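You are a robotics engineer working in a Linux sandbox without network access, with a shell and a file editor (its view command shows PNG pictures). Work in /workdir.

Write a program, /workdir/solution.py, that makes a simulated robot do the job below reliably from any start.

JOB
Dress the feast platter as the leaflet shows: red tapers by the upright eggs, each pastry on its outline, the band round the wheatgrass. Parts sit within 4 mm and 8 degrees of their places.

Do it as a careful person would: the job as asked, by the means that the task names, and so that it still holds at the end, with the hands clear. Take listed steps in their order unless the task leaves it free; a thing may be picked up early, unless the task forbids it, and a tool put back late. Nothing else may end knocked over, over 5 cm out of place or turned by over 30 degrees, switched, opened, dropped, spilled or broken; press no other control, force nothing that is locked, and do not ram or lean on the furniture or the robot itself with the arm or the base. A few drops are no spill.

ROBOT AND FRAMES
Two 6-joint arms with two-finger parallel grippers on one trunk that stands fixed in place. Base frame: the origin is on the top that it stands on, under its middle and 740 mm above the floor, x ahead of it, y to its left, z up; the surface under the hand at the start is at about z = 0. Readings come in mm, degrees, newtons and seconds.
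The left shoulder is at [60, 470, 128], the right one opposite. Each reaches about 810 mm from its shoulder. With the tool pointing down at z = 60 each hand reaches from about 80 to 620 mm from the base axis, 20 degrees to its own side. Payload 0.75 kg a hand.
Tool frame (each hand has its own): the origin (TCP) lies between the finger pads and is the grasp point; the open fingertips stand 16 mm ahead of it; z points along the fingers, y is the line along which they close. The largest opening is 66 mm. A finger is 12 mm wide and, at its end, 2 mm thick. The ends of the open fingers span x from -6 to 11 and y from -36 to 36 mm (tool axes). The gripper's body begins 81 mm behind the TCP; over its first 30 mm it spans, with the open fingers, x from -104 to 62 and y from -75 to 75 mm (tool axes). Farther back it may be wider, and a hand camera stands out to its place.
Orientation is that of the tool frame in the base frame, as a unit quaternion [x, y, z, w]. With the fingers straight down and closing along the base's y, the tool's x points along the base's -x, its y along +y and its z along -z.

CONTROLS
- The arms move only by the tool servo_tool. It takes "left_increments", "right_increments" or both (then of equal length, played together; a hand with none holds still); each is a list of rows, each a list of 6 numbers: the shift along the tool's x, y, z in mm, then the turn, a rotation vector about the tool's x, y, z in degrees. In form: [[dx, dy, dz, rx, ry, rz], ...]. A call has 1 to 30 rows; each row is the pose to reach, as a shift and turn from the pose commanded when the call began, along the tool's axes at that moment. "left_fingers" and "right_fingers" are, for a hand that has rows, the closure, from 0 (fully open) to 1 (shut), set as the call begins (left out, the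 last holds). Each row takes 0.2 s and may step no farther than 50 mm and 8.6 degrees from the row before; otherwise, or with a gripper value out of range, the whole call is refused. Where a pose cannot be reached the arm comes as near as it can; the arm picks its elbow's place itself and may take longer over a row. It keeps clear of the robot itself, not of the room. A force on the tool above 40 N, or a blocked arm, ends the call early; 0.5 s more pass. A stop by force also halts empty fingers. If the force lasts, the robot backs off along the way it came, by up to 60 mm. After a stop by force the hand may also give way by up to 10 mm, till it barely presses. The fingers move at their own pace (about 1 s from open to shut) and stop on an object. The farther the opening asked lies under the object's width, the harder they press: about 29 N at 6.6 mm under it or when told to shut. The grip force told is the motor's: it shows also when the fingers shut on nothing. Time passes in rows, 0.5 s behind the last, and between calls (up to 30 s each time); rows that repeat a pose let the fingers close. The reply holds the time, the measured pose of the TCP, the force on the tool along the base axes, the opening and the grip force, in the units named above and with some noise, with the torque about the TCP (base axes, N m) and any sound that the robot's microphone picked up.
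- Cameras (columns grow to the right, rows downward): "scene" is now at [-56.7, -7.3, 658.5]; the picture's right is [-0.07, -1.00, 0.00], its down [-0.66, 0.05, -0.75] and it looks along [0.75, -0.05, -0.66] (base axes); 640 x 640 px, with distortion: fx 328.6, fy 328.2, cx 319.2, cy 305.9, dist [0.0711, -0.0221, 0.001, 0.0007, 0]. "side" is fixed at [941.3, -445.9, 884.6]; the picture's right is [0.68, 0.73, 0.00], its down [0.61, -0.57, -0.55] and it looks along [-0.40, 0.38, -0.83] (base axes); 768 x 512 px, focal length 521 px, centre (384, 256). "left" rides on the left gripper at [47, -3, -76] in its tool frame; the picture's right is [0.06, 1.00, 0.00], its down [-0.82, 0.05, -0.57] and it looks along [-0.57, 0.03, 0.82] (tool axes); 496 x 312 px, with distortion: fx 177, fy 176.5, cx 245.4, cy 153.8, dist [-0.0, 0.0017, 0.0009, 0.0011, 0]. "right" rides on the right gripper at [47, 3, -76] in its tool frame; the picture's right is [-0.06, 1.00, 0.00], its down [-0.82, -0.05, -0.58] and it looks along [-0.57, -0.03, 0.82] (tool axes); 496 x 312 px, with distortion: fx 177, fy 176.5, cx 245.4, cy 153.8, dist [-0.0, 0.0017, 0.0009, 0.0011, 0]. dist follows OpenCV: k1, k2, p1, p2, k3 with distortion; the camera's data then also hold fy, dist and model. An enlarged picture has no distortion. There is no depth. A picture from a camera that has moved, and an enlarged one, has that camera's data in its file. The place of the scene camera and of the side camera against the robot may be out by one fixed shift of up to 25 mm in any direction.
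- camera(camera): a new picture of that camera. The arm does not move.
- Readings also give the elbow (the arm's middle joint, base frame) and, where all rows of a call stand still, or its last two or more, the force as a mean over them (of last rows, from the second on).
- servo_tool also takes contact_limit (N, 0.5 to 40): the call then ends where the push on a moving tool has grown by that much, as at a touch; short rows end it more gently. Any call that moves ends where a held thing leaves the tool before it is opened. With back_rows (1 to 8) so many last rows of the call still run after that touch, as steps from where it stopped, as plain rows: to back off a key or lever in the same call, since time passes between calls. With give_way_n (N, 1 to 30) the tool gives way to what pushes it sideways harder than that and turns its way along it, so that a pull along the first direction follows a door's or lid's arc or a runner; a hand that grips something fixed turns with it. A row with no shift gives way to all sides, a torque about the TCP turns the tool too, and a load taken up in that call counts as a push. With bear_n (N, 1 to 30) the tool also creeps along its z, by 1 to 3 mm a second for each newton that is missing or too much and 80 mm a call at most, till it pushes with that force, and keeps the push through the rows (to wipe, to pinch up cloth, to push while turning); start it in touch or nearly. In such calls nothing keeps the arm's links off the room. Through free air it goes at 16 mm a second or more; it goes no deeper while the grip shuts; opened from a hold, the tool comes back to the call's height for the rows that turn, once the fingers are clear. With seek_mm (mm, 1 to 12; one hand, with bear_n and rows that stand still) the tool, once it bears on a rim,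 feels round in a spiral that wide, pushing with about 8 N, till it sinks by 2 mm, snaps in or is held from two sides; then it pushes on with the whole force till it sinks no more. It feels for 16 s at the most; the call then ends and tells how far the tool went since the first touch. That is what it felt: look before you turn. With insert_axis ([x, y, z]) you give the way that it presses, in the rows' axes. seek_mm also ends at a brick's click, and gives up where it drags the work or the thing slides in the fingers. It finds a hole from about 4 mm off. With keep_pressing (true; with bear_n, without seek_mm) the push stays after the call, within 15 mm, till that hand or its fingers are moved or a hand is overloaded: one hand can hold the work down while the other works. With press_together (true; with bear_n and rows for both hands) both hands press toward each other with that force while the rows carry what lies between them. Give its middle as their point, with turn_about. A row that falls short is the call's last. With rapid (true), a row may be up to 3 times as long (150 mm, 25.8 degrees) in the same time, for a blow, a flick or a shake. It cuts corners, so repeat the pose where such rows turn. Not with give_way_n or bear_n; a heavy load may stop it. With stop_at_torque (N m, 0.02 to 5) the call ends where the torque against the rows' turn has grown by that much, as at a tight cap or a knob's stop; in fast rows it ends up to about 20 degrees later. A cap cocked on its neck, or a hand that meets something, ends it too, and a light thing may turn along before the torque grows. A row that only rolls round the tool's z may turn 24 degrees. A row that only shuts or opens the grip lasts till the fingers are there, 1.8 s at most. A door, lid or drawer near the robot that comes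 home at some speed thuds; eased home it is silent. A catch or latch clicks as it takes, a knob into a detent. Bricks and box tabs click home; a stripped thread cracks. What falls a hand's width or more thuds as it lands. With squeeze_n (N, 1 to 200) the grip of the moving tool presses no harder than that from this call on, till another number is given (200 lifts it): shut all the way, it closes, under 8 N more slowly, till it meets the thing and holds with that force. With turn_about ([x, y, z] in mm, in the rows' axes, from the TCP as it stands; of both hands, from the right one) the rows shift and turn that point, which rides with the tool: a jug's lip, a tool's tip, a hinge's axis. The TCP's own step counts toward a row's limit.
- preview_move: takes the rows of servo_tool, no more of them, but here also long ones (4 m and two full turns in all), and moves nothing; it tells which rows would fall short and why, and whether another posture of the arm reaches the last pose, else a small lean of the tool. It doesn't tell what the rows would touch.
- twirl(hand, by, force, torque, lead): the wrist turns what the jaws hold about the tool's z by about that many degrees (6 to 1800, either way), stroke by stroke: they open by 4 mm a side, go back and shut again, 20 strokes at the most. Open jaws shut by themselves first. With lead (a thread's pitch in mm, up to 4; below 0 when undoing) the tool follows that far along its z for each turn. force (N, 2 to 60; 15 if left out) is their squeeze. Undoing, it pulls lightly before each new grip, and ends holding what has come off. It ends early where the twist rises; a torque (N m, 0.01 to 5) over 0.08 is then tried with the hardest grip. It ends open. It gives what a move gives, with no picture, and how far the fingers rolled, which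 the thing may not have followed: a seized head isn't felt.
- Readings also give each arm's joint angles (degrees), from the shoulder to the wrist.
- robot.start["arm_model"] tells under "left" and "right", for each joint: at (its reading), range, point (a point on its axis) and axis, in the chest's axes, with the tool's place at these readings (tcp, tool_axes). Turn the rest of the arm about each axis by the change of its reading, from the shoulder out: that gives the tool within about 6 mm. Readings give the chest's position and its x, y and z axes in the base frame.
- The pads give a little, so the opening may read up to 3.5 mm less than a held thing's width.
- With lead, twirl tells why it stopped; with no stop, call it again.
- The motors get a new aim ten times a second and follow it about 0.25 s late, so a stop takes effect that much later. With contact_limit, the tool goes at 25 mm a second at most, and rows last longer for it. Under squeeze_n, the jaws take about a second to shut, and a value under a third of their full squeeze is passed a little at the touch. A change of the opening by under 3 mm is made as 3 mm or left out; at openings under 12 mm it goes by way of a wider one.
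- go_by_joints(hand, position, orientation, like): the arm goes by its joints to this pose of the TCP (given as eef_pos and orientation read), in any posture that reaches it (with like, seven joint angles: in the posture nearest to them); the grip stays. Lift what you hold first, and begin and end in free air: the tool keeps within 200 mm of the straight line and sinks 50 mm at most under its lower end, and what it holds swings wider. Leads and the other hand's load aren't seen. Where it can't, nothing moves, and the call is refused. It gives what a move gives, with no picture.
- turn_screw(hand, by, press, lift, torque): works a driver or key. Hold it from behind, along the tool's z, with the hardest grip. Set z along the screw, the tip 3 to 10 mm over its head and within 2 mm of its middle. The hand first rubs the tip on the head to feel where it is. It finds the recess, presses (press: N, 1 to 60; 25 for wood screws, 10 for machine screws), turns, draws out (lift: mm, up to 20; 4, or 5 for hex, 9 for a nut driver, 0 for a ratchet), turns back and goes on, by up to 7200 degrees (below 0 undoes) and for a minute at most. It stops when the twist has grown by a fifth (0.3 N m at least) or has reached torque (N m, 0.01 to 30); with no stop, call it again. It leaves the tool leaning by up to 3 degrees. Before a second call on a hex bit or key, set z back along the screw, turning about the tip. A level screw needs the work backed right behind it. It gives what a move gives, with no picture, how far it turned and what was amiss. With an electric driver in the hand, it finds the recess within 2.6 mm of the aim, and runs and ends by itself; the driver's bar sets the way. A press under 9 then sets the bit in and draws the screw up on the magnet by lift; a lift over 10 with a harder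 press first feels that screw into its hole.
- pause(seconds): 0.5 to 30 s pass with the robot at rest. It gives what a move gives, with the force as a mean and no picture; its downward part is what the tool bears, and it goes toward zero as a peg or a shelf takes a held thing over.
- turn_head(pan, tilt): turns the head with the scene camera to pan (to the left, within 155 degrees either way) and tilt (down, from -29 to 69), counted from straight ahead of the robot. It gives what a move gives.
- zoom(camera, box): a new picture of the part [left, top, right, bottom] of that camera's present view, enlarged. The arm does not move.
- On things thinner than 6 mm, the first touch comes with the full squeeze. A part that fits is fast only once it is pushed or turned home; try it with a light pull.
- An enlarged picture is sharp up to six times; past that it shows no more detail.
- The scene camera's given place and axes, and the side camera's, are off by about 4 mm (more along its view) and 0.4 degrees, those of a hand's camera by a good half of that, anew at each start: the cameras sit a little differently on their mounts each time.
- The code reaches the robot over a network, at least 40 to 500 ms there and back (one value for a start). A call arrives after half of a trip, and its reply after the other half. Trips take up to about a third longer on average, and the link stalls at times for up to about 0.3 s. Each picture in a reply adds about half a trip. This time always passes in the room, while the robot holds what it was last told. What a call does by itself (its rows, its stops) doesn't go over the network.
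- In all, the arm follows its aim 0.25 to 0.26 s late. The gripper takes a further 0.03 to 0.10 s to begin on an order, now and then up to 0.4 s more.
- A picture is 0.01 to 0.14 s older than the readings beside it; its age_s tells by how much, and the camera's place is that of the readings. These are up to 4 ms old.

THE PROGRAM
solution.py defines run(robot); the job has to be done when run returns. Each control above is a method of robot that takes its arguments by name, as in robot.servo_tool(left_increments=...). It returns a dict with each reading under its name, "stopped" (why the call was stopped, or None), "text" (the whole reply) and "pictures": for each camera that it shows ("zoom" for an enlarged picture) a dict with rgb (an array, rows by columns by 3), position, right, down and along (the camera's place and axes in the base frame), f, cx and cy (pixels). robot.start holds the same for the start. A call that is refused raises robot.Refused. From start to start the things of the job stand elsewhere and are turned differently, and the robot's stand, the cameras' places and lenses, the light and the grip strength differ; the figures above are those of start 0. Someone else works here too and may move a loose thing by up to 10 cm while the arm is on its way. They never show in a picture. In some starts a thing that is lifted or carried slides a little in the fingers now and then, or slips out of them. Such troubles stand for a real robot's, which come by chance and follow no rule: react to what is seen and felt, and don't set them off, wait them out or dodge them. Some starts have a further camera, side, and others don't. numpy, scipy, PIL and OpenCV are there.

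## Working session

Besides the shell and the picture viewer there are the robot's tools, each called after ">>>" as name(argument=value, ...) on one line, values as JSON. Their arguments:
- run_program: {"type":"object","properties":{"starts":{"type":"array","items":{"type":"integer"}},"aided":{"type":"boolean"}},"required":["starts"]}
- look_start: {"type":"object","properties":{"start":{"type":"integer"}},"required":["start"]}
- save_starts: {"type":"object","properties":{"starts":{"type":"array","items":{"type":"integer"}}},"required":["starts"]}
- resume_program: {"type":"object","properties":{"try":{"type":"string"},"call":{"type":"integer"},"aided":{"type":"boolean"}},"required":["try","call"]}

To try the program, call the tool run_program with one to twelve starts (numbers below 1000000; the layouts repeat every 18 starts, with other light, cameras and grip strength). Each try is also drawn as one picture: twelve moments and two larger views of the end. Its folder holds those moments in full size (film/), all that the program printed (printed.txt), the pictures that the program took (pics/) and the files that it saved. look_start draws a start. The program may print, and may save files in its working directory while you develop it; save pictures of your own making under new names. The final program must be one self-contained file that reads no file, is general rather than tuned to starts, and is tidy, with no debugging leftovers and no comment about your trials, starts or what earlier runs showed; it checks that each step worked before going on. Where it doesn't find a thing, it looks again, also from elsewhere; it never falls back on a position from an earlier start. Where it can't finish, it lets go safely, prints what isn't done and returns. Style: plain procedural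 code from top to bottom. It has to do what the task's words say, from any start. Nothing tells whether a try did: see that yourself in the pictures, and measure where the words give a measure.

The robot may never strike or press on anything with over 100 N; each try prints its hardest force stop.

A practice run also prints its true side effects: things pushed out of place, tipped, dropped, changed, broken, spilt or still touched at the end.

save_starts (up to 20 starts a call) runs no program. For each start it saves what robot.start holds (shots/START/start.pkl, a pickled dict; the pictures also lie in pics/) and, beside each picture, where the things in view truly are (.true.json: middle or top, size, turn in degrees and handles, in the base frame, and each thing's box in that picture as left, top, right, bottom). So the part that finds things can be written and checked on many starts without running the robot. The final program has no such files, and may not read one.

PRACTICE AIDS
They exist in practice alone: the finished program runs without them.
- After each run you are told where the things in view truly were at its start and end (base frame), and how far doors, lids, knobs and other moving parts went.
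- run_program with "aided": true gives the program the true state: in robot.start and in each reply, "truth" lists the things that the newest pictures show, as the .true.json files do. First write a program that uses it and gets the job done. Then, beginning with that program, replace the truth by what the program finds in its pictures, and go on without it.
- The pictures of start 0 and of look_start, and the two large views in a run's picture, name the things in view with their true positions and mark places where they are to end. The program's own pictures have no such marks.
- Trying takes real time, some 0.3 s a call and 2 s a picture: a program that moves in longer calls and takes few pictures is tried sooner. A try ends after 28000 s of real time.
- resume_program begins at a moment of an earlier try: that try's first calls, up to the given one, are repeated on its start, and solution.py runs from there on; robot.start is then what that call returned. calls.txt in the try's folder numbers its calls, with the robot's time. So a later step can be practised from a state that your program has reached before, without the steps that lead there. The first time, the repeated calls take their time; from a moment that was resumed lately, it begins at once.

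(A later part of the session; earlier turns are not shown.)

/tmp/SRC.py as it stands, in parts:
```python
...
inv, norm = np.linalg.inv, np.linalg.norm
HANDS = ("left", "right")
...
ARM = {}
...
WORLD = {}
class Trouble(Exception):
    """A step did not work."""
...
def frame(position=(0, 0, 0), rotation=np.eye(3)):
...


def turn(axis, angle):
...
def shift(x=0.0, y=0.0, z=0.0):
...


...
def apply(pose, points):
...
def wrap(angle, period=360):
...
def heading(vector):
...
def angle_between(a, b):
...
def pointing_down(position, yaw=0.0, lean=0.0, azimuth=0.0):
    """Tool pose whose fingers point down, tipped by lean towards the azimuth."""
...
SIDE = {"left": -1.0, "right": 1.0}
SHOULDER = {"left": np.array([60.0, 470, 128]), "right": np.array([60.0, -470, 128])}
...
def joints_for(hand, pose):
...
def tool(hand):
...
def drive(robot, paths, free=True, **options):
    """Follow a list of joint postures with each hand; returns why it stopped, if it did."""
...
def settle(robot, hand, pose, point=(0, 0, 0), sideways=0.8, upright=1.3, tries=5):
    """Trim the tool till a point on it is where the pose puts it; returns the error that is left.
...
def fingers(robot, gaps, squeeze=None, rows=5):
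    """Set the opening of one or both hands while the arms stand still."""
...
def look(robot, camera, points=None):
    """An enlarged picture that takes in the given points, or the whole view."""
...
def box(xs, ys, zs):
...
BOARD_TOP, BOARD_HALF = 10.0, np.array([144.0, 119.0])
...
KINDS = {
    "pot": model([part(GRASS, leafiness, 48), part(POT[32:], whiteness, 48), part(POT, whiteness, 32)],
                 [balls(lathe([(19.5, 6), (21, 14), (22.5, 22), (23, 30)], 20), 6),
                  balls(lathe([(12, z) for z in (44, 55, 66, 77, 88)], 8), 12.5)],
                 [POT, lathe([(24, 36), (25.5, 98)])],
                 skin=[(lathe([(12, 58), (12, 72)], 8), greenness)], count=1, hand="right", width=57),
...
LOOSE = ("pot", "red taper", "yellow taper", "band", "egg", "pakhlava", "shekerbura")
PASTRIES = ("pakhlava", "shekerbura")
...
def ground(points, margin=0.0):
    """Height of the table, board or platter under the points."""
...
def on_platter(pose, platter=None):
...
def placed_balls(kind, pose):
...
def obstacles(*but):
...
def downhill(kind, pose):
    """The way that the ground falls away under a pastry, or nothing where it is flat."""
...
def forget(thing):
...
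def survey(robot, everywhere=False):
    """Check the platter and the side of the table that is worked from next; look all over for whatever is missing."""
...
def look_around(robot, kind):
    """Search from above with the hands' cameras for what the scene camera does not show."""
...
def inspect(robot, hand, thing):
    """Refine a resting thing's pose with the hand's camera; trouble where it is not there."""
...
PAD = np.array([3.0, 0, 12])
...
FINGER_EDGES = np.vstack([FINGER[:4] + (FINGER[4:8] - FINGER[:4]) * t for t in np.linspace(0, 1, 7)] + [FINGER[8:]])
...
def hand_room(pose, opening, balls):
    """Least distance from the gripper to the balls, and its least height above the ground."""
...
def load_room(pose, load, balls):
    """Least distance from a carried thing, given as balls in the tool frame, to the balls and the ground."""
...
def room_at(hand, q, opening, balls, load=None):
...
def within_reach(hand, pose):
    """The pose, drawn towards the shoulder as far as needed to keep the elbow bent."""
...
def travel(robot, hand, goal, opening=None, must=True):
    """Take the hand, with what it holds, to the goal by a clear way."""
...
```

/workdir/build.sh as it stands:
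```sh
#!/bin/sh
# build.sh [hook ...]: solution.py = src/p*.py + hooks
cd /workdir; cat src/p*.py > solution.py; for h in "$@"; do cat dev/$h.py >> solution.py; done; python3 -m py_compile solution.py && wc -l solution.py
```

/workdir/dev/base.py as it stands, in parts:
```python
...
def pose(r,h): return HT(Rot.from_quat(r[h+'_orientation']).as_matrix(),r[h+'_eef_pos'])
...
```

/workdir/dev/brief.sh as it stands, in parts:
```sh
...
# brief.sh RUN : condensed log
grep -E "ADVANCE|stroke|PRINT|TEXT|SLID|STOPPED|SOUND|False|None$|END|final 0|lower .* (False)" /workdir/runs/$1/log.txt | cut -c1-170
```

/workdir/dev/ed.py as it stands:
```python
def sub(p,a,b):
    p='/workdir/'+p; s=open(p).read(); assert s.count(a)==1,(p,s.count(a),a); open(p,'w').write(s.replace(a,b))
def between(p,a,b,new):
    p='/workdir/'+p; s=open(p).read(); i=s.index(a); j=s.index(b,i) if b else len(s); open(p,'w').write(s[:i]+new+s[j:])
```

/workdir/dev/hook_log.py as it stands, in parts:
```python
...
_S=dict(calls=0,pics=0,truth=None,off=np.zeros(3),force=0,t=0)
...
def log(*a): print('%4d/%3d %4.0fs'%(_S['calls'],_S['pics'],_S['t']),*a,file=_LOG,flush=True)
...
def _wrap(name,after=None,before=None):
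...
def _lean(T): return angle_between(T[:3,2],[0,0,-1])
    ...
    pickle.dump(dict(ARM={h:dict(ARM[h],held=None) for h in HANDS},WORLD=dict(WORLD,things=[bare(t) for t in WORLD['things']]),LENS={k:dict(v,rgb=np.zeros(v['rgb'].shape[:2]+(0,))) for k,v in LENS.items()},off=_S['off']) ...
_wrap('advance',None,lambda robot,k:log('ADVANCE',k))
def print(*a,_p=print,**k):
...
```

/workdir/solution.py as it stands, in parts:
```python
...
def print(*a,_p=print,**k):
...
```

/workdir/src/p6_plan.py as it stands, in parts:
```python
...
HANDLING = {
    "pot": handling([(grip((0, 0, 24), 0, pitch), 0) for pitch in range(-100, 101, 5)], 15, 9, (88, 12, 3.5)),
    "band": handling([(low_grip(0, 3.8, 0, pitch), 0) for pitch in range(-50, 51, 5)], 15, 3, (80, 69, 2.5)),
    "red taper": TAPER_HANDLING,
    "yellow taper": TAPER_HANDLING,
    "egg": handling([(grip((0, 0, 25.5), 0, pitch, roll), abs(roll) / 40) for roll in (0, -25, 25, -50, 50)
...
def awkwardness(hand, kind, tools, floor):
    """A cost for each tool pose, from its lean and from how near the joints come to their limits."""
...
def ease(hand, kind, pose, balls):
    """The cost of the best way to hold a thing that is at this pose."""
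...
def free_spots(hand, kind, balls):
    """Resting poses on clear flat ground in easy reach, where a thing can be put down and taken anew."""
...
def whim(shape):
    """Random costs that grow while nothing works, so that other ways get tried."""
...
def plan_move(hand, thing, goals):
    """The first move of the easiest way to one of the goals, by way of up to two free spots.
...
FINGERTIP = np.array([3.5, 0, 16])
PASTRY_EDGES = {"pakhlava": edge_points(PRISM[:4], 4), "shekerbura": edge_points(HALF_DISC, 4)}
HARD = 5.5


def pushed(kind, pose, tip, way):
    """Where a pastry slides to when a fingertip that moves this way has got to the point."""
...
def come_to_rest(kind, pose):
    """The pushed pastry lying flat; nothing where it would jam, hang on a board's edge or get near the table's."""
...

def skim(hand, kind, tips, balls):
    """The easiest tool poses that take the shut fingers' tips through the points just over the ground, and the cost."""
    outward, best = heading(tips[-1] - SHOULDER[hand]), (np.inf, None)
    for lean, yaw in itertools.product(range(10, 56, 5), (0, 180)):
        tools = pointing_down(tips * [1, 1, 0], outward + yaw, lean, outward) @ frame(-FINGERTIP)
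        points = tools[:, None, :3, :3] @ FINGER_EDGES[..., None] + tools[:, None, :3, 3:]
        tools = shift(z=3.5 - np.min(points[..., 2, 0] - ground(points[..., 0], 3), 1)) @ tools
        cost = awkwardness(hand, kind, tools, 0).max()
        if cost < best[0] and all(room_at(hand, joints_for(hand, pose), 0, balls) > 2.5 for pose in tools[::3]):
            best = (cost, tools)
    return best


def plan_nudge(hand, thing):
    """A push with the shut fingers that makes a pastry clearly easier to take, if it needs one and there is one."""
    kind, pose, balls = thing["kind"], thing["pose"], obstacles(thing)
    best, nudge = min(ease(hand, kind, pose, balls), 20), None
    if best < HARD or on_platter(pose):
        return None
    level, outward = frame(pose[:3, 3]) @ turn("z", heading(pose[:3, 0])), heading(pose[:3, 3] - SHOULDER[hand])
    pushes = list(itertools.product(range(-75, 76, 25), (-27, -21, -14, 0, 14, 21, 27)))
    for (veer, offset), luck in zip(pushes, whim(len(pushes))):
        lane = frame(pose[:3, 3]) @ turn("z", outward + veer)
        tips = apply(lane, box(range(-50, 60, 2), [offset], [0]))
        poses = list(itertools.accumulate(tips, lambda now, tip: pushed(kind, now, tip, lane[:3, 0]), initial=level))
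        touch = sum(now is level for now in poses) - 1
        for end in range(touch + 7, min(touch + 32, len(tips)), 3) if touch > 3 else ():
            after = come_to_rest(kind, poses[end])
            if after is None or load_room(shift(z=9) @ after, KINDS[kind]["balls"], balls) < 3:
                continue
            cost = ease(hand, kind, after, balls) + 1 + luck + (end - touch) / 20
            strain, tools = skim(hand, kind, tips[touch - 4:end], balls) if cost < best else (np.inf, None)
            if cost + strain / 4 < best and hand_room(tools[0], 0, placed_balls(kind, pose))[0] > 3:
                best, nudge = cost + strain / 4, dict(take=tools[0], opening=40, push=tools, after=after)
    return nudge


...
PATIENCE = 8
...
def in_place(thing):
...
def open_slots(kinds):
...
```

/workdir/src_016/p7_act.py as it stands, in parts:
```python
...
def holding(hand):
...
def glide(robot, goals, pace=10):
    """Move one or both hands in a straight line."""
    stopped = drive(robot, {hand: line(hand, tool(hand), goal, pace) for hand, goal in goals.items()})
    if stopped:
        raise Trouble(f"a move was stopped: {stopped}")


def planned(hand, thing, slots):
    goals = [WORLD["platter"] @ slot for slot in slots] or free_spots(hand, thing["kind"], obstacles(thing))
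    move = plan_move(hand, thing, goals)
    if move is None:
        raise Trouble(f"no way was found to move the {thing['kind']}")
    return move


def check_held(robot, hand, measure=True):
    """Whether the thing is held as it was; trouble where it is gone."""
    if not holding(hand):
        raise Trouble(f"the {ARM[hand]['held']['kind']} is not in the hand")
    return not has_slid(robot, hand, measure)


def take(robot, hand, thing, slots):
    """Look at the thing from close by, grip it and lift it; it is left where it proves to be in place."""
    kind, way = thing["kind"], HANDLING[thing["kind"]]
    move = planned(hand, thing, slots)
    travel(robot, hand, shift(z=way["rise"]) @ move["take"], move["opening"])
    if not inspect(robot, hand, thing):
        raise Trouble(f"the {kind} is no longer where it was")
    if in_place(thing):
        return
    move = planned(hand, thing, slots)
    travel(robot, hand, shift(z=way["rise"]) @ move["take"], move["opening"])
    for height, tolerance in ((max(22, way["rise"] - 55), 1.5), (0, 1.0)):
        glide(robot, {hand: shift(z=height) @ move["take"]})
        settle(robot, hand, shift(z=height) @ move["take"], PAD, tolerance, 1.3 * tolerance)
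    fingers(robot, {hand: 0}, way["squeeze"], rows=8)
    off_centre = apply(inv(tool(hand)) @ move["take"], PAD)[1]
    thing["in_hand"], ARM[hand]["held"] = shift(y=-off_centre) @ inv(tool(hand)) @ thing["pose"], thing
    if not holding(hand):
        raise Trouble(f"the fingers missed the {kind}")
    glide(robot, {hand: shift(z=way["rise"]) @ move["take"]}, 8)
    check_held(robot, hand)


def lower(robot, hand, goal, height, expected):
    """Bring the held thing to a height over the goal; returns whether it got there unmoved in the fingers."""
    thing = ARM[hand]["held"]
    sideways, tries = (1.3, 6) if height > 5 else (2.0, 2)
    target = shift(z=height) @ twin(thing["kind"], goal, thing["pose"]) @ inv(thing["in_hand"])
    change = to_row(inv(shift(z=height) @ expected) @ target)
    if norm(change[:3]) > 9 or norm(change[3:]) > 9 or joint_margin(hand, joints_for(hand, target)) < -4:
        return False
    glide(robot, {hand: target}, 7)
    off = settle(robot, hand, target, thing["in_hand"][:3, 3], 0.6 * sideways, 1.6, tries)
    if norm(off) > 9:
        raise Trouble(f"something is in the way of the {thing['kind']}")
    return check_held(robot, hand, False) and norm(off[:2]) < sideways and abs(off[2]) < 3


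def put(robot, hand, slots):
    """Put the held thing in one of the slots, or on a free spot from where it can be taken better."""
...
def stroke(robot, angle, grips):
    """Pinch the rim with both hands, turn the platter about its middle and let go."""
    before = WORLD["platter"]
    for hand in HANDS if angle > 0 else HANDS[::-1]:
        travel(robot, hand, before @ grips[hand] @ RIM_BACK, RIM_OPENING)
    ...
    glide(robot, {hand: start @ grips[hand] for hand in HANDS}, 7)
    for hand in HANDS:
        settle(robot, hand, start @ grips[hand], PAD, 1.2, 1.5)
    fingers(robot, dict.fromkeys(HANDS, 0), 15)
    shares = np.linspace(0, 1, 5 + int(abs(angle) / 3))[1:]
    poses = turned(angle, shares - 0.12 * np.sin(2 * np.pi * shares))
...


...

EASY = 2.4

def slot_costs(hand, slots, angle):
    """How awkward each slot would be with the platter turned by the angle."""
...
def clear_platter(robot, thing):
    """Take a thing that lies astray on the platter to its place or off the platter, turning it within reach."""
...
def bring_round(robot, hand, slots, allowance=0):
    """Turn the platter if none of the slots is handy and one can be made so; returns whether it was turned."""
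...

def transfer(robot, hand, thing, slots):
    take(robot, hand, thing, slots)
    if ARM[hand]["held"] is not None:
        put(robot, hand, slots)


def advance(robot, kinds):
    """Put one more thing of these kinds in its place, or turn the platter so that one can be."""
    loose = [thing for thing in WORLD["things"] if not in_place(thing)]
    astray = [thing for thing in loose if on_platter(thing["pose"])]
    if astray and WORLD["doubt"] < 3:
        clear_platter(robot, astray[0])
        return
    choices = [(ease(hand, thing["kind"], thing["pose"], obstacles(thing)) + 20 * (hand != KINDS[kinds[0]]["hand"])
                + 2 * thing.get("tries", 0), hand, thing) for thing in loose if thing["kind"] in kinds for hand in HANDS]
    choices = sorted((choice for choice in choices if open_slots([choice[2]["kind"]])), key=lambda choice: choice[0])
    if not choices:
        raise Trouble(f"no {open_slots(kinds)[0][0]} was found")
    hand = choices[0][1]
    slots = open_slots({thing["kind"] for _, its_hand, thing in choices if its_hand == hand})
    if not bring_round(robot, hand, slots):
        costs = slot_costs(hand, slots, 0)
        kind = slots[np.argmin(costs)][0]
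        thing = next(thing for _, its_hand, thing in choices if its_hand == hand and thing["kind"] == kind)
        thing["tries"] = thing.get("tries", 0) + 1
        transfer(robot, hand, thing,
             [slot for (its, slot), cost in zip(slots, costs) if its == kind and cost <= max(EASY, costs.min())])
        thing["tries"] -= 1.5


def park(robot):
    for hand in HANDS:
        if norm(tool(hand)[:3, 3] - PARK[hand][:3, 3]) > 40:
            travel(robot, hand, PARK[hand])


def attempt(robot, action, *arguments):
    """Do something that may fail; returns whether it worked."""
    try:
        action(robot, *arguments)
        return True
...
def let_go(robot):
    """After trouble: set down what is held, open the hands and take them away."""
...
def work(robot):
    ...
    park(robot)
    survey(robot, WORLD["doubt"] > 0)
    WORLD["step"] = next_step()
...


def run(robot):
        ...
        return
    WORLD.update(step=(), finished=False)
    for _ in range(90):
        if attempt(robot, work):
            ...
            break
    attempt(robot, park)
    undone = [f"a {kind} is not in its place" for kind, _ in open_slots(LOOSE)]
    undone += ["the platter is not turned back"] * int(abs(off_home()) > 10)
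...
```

```bash
cd /workdir && cat > /tmp/e.py <<'EOF'
exec(open('/workdir/dev/ed.py').read())
f='src/p6_plan.py'
between(f,'def skim(','def plan_nudge(','''def skim(hand, kind, tips, balls):
    """The easiest tool poses that take the shut fingers' tips level and low through the points, and their cost."""
    outward, best = heading(tips[-1] - SHOULDER[hand]), (np.inf, None)
    for lean, yaw in itertools.product(range(10, 56, 5), (0, 180)):
        tools = pointing_down(tips * [1, 1, 0], outward + yaw, lean, outward) @ frame(-FINGERTIP)
        points = np.vstack([apply(pose, FINGER_EDGES) for pose in tools])
        height = 3.5 - np.min(points[:, 2] - ground(points, 3))
        tools = shift(z=height) @ tools
        cost = awkwardness(hand, kind, tools, 0).max() / 4 + (height - ground(tips[-1])) / 10
        if cost < best[0] and all(room_at(hand, joints_for(hand, pose), 0, balls) > 2.5 for pose in tools[::3]):
            best = (cost, tools)
    return best


''')
sub(f,'''cost = ease(hand, kind, after, balls) + 1 + luck''','''cost = ease(hand, kind, after, balls) + luck''')
sub(f,'''if cost + strain / 4 < best and''','''if cost + strain < best and''')
sub(f,'''best, nudge = cost + strain / 4, dict(''','''best, nudge = cost + strain, dict(''')
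sub(f,'''    best, nudge = min(ease(hand, kind, pose, balls), 20), None
    if best < HARD or on_platter(pose):
        return None
''','''    best, nudge = min(ease(hand, kind, pose, balls), 20) - 1, None
    if best < 4 or on_platter(pose):
        return None
''')
sub(f,'HARD = 5.5\n','')
f='src/p7_act.py'
between(f,'def planned(','def check_held(','''def planned(hand, thing, slots):
    """The next move with the thing: towards one of the slots or, with none given, to a free spot."""
    goals = [WORLD["platter"] @ slot for slot in slots] or free_spots(hand, thing["kind"], obstacles(thing))
    lying = thing["kind"] in PASTRIES and ARM[hand]["held"] is None
    move = (plan_nudge(hand, thing) if lying else None) or plan_move(hand, thing, goals)
    if move is None:
        raise Trouble(f"no way was found to move the {thing['kind']}")
    return move


''')
between(f,'def take(','def lower(','''def descend(robot, hand, pose, rise):
    """Bring the empty hand down to the pose from that far above it."""
    for height, tolerance in ((max(22, rise - 55), 1.5), (0, 1.0)):
        glide(robot, {hand: shift(z=height) @ pose})
        if norm(settle(robot, hand, shift(z=height) @ pose, PAD, tolerance, 1.3 * tolerance)) > 4.5:
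            raise Trouble(f"the {hand} hand did not get to its place")


def nudge(robot, hand, thing, tools):
    """Push the thing with the shut fingers; where it ends up is left for the next look."""
    fingers(robot, {hand: 0}, 9, rows=8)
    descend(robot, hand, tools[0], 35)
    forget(thing)
    stopped = drive(robot, {hand: list(joints_for(hand, tools))}, free=False)
    glide(robot, {hand: within_reach(hand, shift(z=35) @ tool(hand) @ shift(z=-12))})
    if stopped:
        raise Trouble(f"nudging the {thing['kind']} was stopped: {stopped}")


def take(robot, hand, thing, move):
    """Grip the thing from above it and lift it."""
    kind, way = thing["kind"], HANDLING[thing["kind"]]
    descend(robot, hand, move["take"], way["rise"])
    fingers(robot, {hand: 0}, way["squeeze"], rows=8)
    off_centre = apply(inv(tool(hand)) @ move["take"], PAD)[1]
    thing["in_hand"], ARM[hand]["held"] = shift(y=-off_centre) @ inv(tool(hand)) @ thing["pose"], thing
    if not holding(hand):
        raise Trouble(f"the fingers missed the {kind}")
    glide(robot, {hand: shift(z=way["rise"]) @ move["take"]}, 8)
    check_held(robot, hand)


''')
sub(f,'''    sideways, tries = (1.3, 6) if height > 5 else (2.0, 2)''','''    sideways, tries = (1.3, 6) if height > 5 else (2.0, 3)''')
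sub(f,'''    if norm(off) > 9:
        raise Trouble(f"something is in the way of the {thing['kind']}")
    return check_held(robot, hand, False) and norm(off[:2]) < sideways and abs(off[2]) < 3
''','''    return check_held(robot, hand, False) and norm(off[:2]) < sideways and -3 < off[2] < (4.5 if height < 5 else 3)
''')
sub(f,'''    for hand in HANDS:
        settle(robot, hand, start @ grips[hand], PAD, 1.2, 1.5)
    fingers(robot, dict.fromkeys(HANDS, 0), 15)
''','''    if max(norm(settle(robot, hand, start @ grips[hand], PAD, 1.2, 1.5)) for hand in HANDS) > 5:
        raise Trouble("a hand did not get to the platter's rim")
    fingers(robot, dict.fromkeys(HANDS, 0), 15)
    if not all(3 < ARM[hand]["gap"] < 11 for hand in HANDS):
        raise Trouble("a hand missed the platter's rim")
''')
sub(f,'''    if stopped:
        raise Trouble(f"turning the platter was stopped: {stopped}")
    return wrap(heading(WORLD["platter"][:3, 0]) - heading(start[:3, 0]))
''','''    gained = wrap(heading(WORLD["platter"][:3, 0]) - heading(start[:3, 0]))
    if stopped and gained / angle < 0.3:
        raise Trouble(f"turning the platter was stopped: {stopped}")
    return gained
''')
sub(f,'EASY = 2.4','EASY = 2.6')
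between(f,'def transfer(','def park(','''def transfer(robot, hand, thing, slots):
    """Look at the thing from close by and, unless it proves to be in place, make the next move with it."""
    above = shift(z=HANDLING[thing["kind"]]["rise"])
    move = planned(hand, thing, slots)
    travel(robot, hand, above @ move["take"], move["opening"])
    inspect(robot, hand, thing)
    if in_place(thing):
        return
    move, thing["seated"] = planned(hand, thing, slots), False
    travel(robot, hand, above @ move["take"], move["opening"])
    if "push" in move:
        nudge(robot, hand, thing, move["push"])
    else:
        take(robot, hand, thing, move)
        put(robot, hand, slots)


def choices_of(kinds):
    """The things that could fill an open slot, each with either hand, easiest first."""
    things = [thing for thing in WORLD["things"] if thing["kind"] in kinds and not in_place(thing)]
    choices = [(min(ease(hand, thing["kind"], thing["pose"], obstacles(thing)), 12) + 2 * thing.get("tries", 0)
                + 20 * (hand != KINDS[kinds[0]]["hand"]) + 30 * (thing["pose"][1, 3] * SIDE[hand] > 120), hand, thing)
               for thing in things if open_slots([thing["kind"]]) for hand in HANDS]
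    return [choice[1:] for choice in sorted(choices, key=lambda choice: choice[0])]


def advance(robot, kinds):
    """Put one more thing of these kinds in its place, or turn the platter so that one can be."""
    astray = [thing for thing in WORLD["things"] if on_platter(thing["pose"]) and not in_place(thing)]
    if astray and WORLD["doubt"] < 4:
        clear_platter(robot, astray[0])
        return
    wanted = open_slots(kinds)[0][0]
    if not choices_of(kinds) and WORLD["doubt"] > 1.5:
        WORLD["mirages"] = [mirage for mirage in WORLD["mirages"] if mirage[0] != wanted]
        look_around(robot, wanted)
    choices = choices_of(kinds)
    if not choices:
        raise Trouble(f"the {wanted} was not found")
    hand = choices[0][0]
    slots = open_slots({thing["kind"] for its_hand, thing in choices if its_hand == hand})
    if not bring_round(robot, hand, slots):
        costs = slot_costs(hand, slots, 0)
        kind = slots[np.argmin(costs)][0]
        thing = next(thing for its_hand, thing in choices if its_hand == hand and thing["kind"] == kind)
        handy = [slot for (its, slot), cost in zip(slots, costs) if its == kind and cost <= max(EASY, costs.min())]
        thing["tries"] = thing.get("tries", 0) + 1
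        transfer(robot, hand, thing, handy)
        thing["tries"] -= 1.5


''')
sub(f,'survey(robot, WORLD["doubt"] > 0)','survey(robot, WORLD["doubt"] >= 1)')
between(f,'''    WORLD.update(step=(), finished=False)
''','''    attempt(robot, park)''','''    fewest = len(open_slots(LOOSE))
    for _ in range(90):
        worked = attempt(robot, work)
        if not worked:
            let_go(robot)
        WORLD["doubt"] = 0 if len(open_slots(LOOSE)) < fewest else WORLD["doubt"] + (0.3 if worked else 1)
        fewest = min(fewest, len(open_slots(LOOSE)))
        if WORLD["finished"] or (WORLD["doubt"] > PATIENCE and not WORLD["step"]):
            break
        if WORLD["doubt"] > PATIENCE:
            WORLD.update(abandoned=WORLD["abandoned"] + [WORLD["step"]], doubt=0)
''')
sub(f,'''f"a {kind} is not in its place" for kind, _ in open_slots(LOOSE)]''','''f"one {kind} is not in its place" for kind, _ in open_slots(LOOSE)]''')
f='dev/hook_log.py'
sub(f,'''log(' inspect',r,'change\'''','''log(' inspect change\'''')
sub(f,'''_wrap('advance',None,lambda robot,k:log('ADVANCE',k))''','''_wrap('advance',None,lambda robot,k:log('ADVANCE',k,'doubt %.1f'%WORLD['doubt']))
_wrap('plan_nudge',lambda r,p,h,t:r and log(' NUDGE',t['kind'],t['pose'][:3,3],'yaw %.0f'%heading(t['pose'][:3,0]),'->',r['after'][:3,3],'yaw %.0f'%heading(r['after'][:3,0]),'tip',apply(r['push'][0],FINGERTIP),apply(r['push'][-1],FINGERTIP),'lean %.0f'%_lean(r['take'])))
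_wrap('admit',lambda r,p,s:r and _S['calls']>150 and log(' admit',s['kind'],s['pose'][:3,3],'yaw %.0f tilt %.0f a %.2f'%(heading(s['pose'][:3,0]),angle_between(s['pose'][:3,2],[0,0,1]),s['agreement'])))
_wrap('look_around',None,lambda robot,k:log('LOOK AROUND',k))''')
sub('dev/brief.sh','ADVANCE|stroke','NUDGE|admit|LOOK|ADVANCE|stroke')
EOF
python3 /tmp/e.py; (python3 dev/t_nudge.py 3 4 5 6 7 > /tmp/o1 2>&1 & python3 dev/t_nudge.py 10 12 13 14 15 16 > /tmp/o2 2>&1; wait); cat /tmp/o1 /tmp/o2; grep -h "fingers {'left': (0.0, [0-9.]*, [0-9.]*), 'right'" runs/016_start*/log.txt | sed -E "s/.*'left': \(0.0, ([0-9.]+).*'right': \(0.0, ([0-9.]+).*/\1\n\2/" | sort -n | uniq -c | tr '\n' ' '
```

```text
3 she [701.3 226.3  -0.1] d686 rel -31 tilt 0 ease inf -> [ -1.2 -12.    0.1] turn -50 ease 1.5 | veer -50 len 44 lean 40 z 7..7 2.5s edge 729
4 she [680.1 331.4   0. ] d635 rel 13 tilt 0 ease 6.4 -> [ 7.2  5.3 -0. ] turn 24 ease 1.2 | veer 25 len 26 lean 20 z 5..5 2.6s edge 718
5 she [683.7 282.1  -0.4] d651 rel -11 tilt 0 ease inf -> [  7.6 -17.3   0.4] turn -67 ease 0.9 | veer -25 len 56 lean 30 z 6..6 2.3s edge 732
6 she [695.6 247.9   0.2] d673 rel 13 tilt 1 ease inf -> [10.2  6.1 -0.2] turn 50 ease 1.4 | veer 25 len 44 lean 35 z 7..7 1.7s edge 734
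10 she [697.5 208.9   6. ] d689 rel -175 tilt 23 ease inf -> [-26.3 -34.    4. ] turn -51 ease 2.7 | veer -75 len 68 lean 40 z 7..7 1.0s edge 737
12 she [633.7 216.6   9.2] d627 rel 14 tilt 25 ease inf -> [24.8 14.9 -9.2] turn 14 ease 6.5 | veer 75 len 56 lean 15 z 15..15 0.5s edge 716
13 she [675.6 239.5   0.2] d657 rel -160 tilt 0 ease 5.6 -> [ 3.9  9.5 -0.2] turn 32 ease 1.1 | veer 50 len 32 lean 30 z 6..6 3.0s edge 715
14 she [700.8 353.1   0.1] d651 rel 176 tilt 0 ease inf -> [-14.4 -22.8  -0.1] turn -42 ease 1.0 | veer -75 len 50 lean 30 z 6..6 2.8s edge 738
15 pak [688.5 182.1   0. ] d691 rel 103 tilt 0 ease 9.8 -> [ 5.4  2.8 -0. ] turn 27 ease 1.8 | veer 25 len 26 lean 35 z 7..7 10.9s edge 724
15 she [621.4 200.5   9. ] d623 rel 8 tilt 1 ease 5.5 -> [6.5 0.6 1. ] turn 17 ease 1.4 | veer -0 len 20 lean 15 z 15..15 1.5s edge 724
15 she [662.3 330.5   0.5] d618 rel -171 tilt 2 ease inf -> [17.4  4.3 -0.5] turn 30 ease 1.0 | veer -0 len 32 lean 15 z 15..15 9.6s edge 724
16 pak [689.4 278.4   0. ] d658 rel -76 tilt 0 ease 5.4 -> [ 3.4  7.1 -0. ] turn 26 ease 1.1 | veer 50 len 26 lean 30 z 6..6 14.7s edge 725
      2 0.0       4 4.4       5 4.5       7 4.6       6 4.7       9 4.8       1 4.9       1 5.0       3 5.1       9 5.2       9 5.3       3 5.4      13 5.5       6 5.7       3 5.8       3 5.9       3 6.0      14 6.1       4 6.2       8 6.3       2 6.4      19 6.5       4 6.6      10 6.7      14 6.8       3 6.9      24 7.0       9 7.1       9 7.2       5 7.3       9 7.4      14 7.5       7 7.6       7 7.7      24 7.8       2 7.9       9 8.0      11 8.2       1 8.3       1 8.4       1 8.5       2 8.6       1 8.8       3 9.2 
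```

```bash
cd /workdir && cat > /tmp/e.py <<'EOF'
exec(open('/workdir/dev/ed.py').read())
f='src/p6_plan.py'
between(f,'''    pushes = list(itertools.product(range(-75''','''    return nudge''','''    away = downhill(kind, pose) if ground(pose[:3, 3], -9) < BOARD_TOP else None
    pushes = [(outward + veer, offset) for veer in range(-75, 76, 25) for offset in (-27, -21, -14, -7, 7, 14, 21, 27)
              if away is None or abs(wrap(outward + veer - away)) < 50]
    for (way, offset), luck in zip(pushes, whim(len(pushes))):
        lane = frame(pose[:3, 3]) @ turn("z", way)
        tips = apply(lane, box(range(-50, 60, 2), [offset], [0]))
        poses = list(itertools.accumulate(tips, lambda now, tip: pushed(kind, now, tip, lane[:3, 0]), initial=level))
        moving = [k for k in range(len(tips)) if poses[k + 1] is not poses[k]]
        for end in moving[7:32:3]:
            after, cost = come_to_rest(kind, poses[end]), luck + (end - moving[0]) / 20
            if after is None or after[2, 3] > pose[2, 3] + 4 or cost + 0.7 > best:
                continue
            if load_room(shift(z=9) @ after, KINDS[kind]["balls"], balls) > 3:
                cost += min(ease(hand, kind, after, balls), 12 if away is not None else np.inf)
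                strain, tools = skim(hand, kind, tips[moving[0] - 4:end], balls) if cost < best else (np.inf, None)
                if cost + strain < best and hand_room(tools[0], 0, placed_balls(kind, pose))[0] > 3:
                    best, nudge = cost + strain, dict(take=tools[0], opening=40, push=tools, after=after)
''')
EOF
python3 /tmp/e.py; (python3 dev/t_nudge.py 3 4 5 6 7 16 > /tmp/o1 2>&1 & python3 dev/t_nudge.py 10 12 13 14 15 > /tmp/o2 2>&1; wait); cat /tmp/o1 /tmp/o2
```

```text
3 she [701.3 226.3  -0.1] d686 rel -31 tilt 0 ease inf -> [ -1.2 -12.    0.1] turn -50 ease 1.5 | veer -50 len 44 lean 40 z 7..7 2.2s edge 729
4 she [680.1 331.4   0. ] d635 rel 13 tilt 0 ease 6.4 -> [ 7.2  5.3 -0. ] turn 24 ease 1.2 | veer 25 len 26 lean 20 z 5..5 2.1s edge 718
5 she [683.7 282.1  -0.4] d651 rel -11 tilt 0 ease inf -> [  7.6 -17.3   0.4] turn -67 ease 0.9 | veer -25 len 56 lean 30 z 6..6 1.8s edge 732
6 she [695.6 247.9   0.2] d673 rel 13 tilt 1 ease inf -> [10.2  6.1 -0.2] turn 50 ease 1.4 | veer 25 len 44 lean 35 z 7..7 1.3s edge 734
16 pak [689.4 278.4   0. ] d658 rel -76 tilt 0 ease 5.4 -> [ 3.4  7.1 -0. ] turn 26 ease 1.1 | veer 50 len 26 lean 30 z 6..6 8.4s edge 725
10 she [697.5 208.9   6. ] d689 rel -175 tilt 23 ease inf -> [18.4 29.7 -6. ] turn 66 ease 1.7 | veer 50 len 68 lean 40 z 17..17 0.8s edge 737
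12 she [633.7 216.6   9.2] d627 rel 14 tilt 25 ease inf -> [31.1 -3.6 -9.2] turn 40 ease 1.1 | veer 0 len 44 lean 20 z 15..15 0.5s edge 716
13 she [675.6 239.5   0.2] d657 rel -160 tilt 0 ease 5.6 -> [ 3.9  9.5 -0.2] turn 32 ease 1.1 | veer 50 len 32 lean 30 z 6..6 2.1s edge 715
14 she [700.8 353.1   0.1] d651 rel 176 tilt 0 ease inf -> [-14.4 -22.8  -0.1] turn -42 ease 1.0 | veer -75 len 50 lean 30 z 6..6 2.2s edge 738
15 pak [688.5 182.1   0. ] d691 rel 103 tilt 0 ease 9.8 -> [ 5.4  2.8 -0. ] turn 27 ease 1.8 | veer 25 len 26 lean 35 z 7..7 7.2s edge 724
15 she [621.4 200.5   9. ] d623 rel 8 tilt 1 ease 5.5 -> [6.5 0.6 1. ] turn 17 ease 1.4 | veer -0 len 20 lean 15 z 15..15 1.2s edge 724
15 she [662.3 330.5   0.5] d618 rel -171 tilt 2 ease inf -> [17.4  4.3 -0.5] turn 30 ease 1.0 | veer -0 len 32 lean 15 z 15..15 4.0s edge 724
```

```bash
cd /workdir && ./build.sh && (python3 -m pyflakes solution.py 2>&1 | head; true) && python3 - <<'EOF'
import ast,builtins,symtable
src=open('/workdir/solution.py').read()
top=symtable.symtable(src,'s','exec'); G={s.get_name() for s in top.get_symbols() if s.is_assigned() or s.is_imported() or s.is_namespace()}
used=set()
def walk(t):
    for s in t.get_symbols():
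        if s.is_referenced() and s.is_global():
            used.add(s.get_name())
            if s.get_name() not in G and not hasattr(builtins,s.get_name()): print('undefined',s.get_name(),'in',t.get_name())
    for c in t.get_children(): walk(c)
walk(top); print('unused',G-used)
print([i+1 for i,l in enumerate(src.split('\n')) if len(l)>120])
EOF
./build.sh hook_log; rm -rf src_017; cp -r src src_017; du -sh runs; df -h /workdir | tail -1
```

```text
2120 solution.py
python3.13: No module named pyflakes
unused {'DIAMOND_MARK', 'run', 'MOON_MARK', 'radius', 'height', 'OTHER'}
[269, 498, 535, 1225, 1854, 1857, 1956]
2227 solution.py
7.4G	runs
/dev/vda        252G  9.0G   73G  11% /
```

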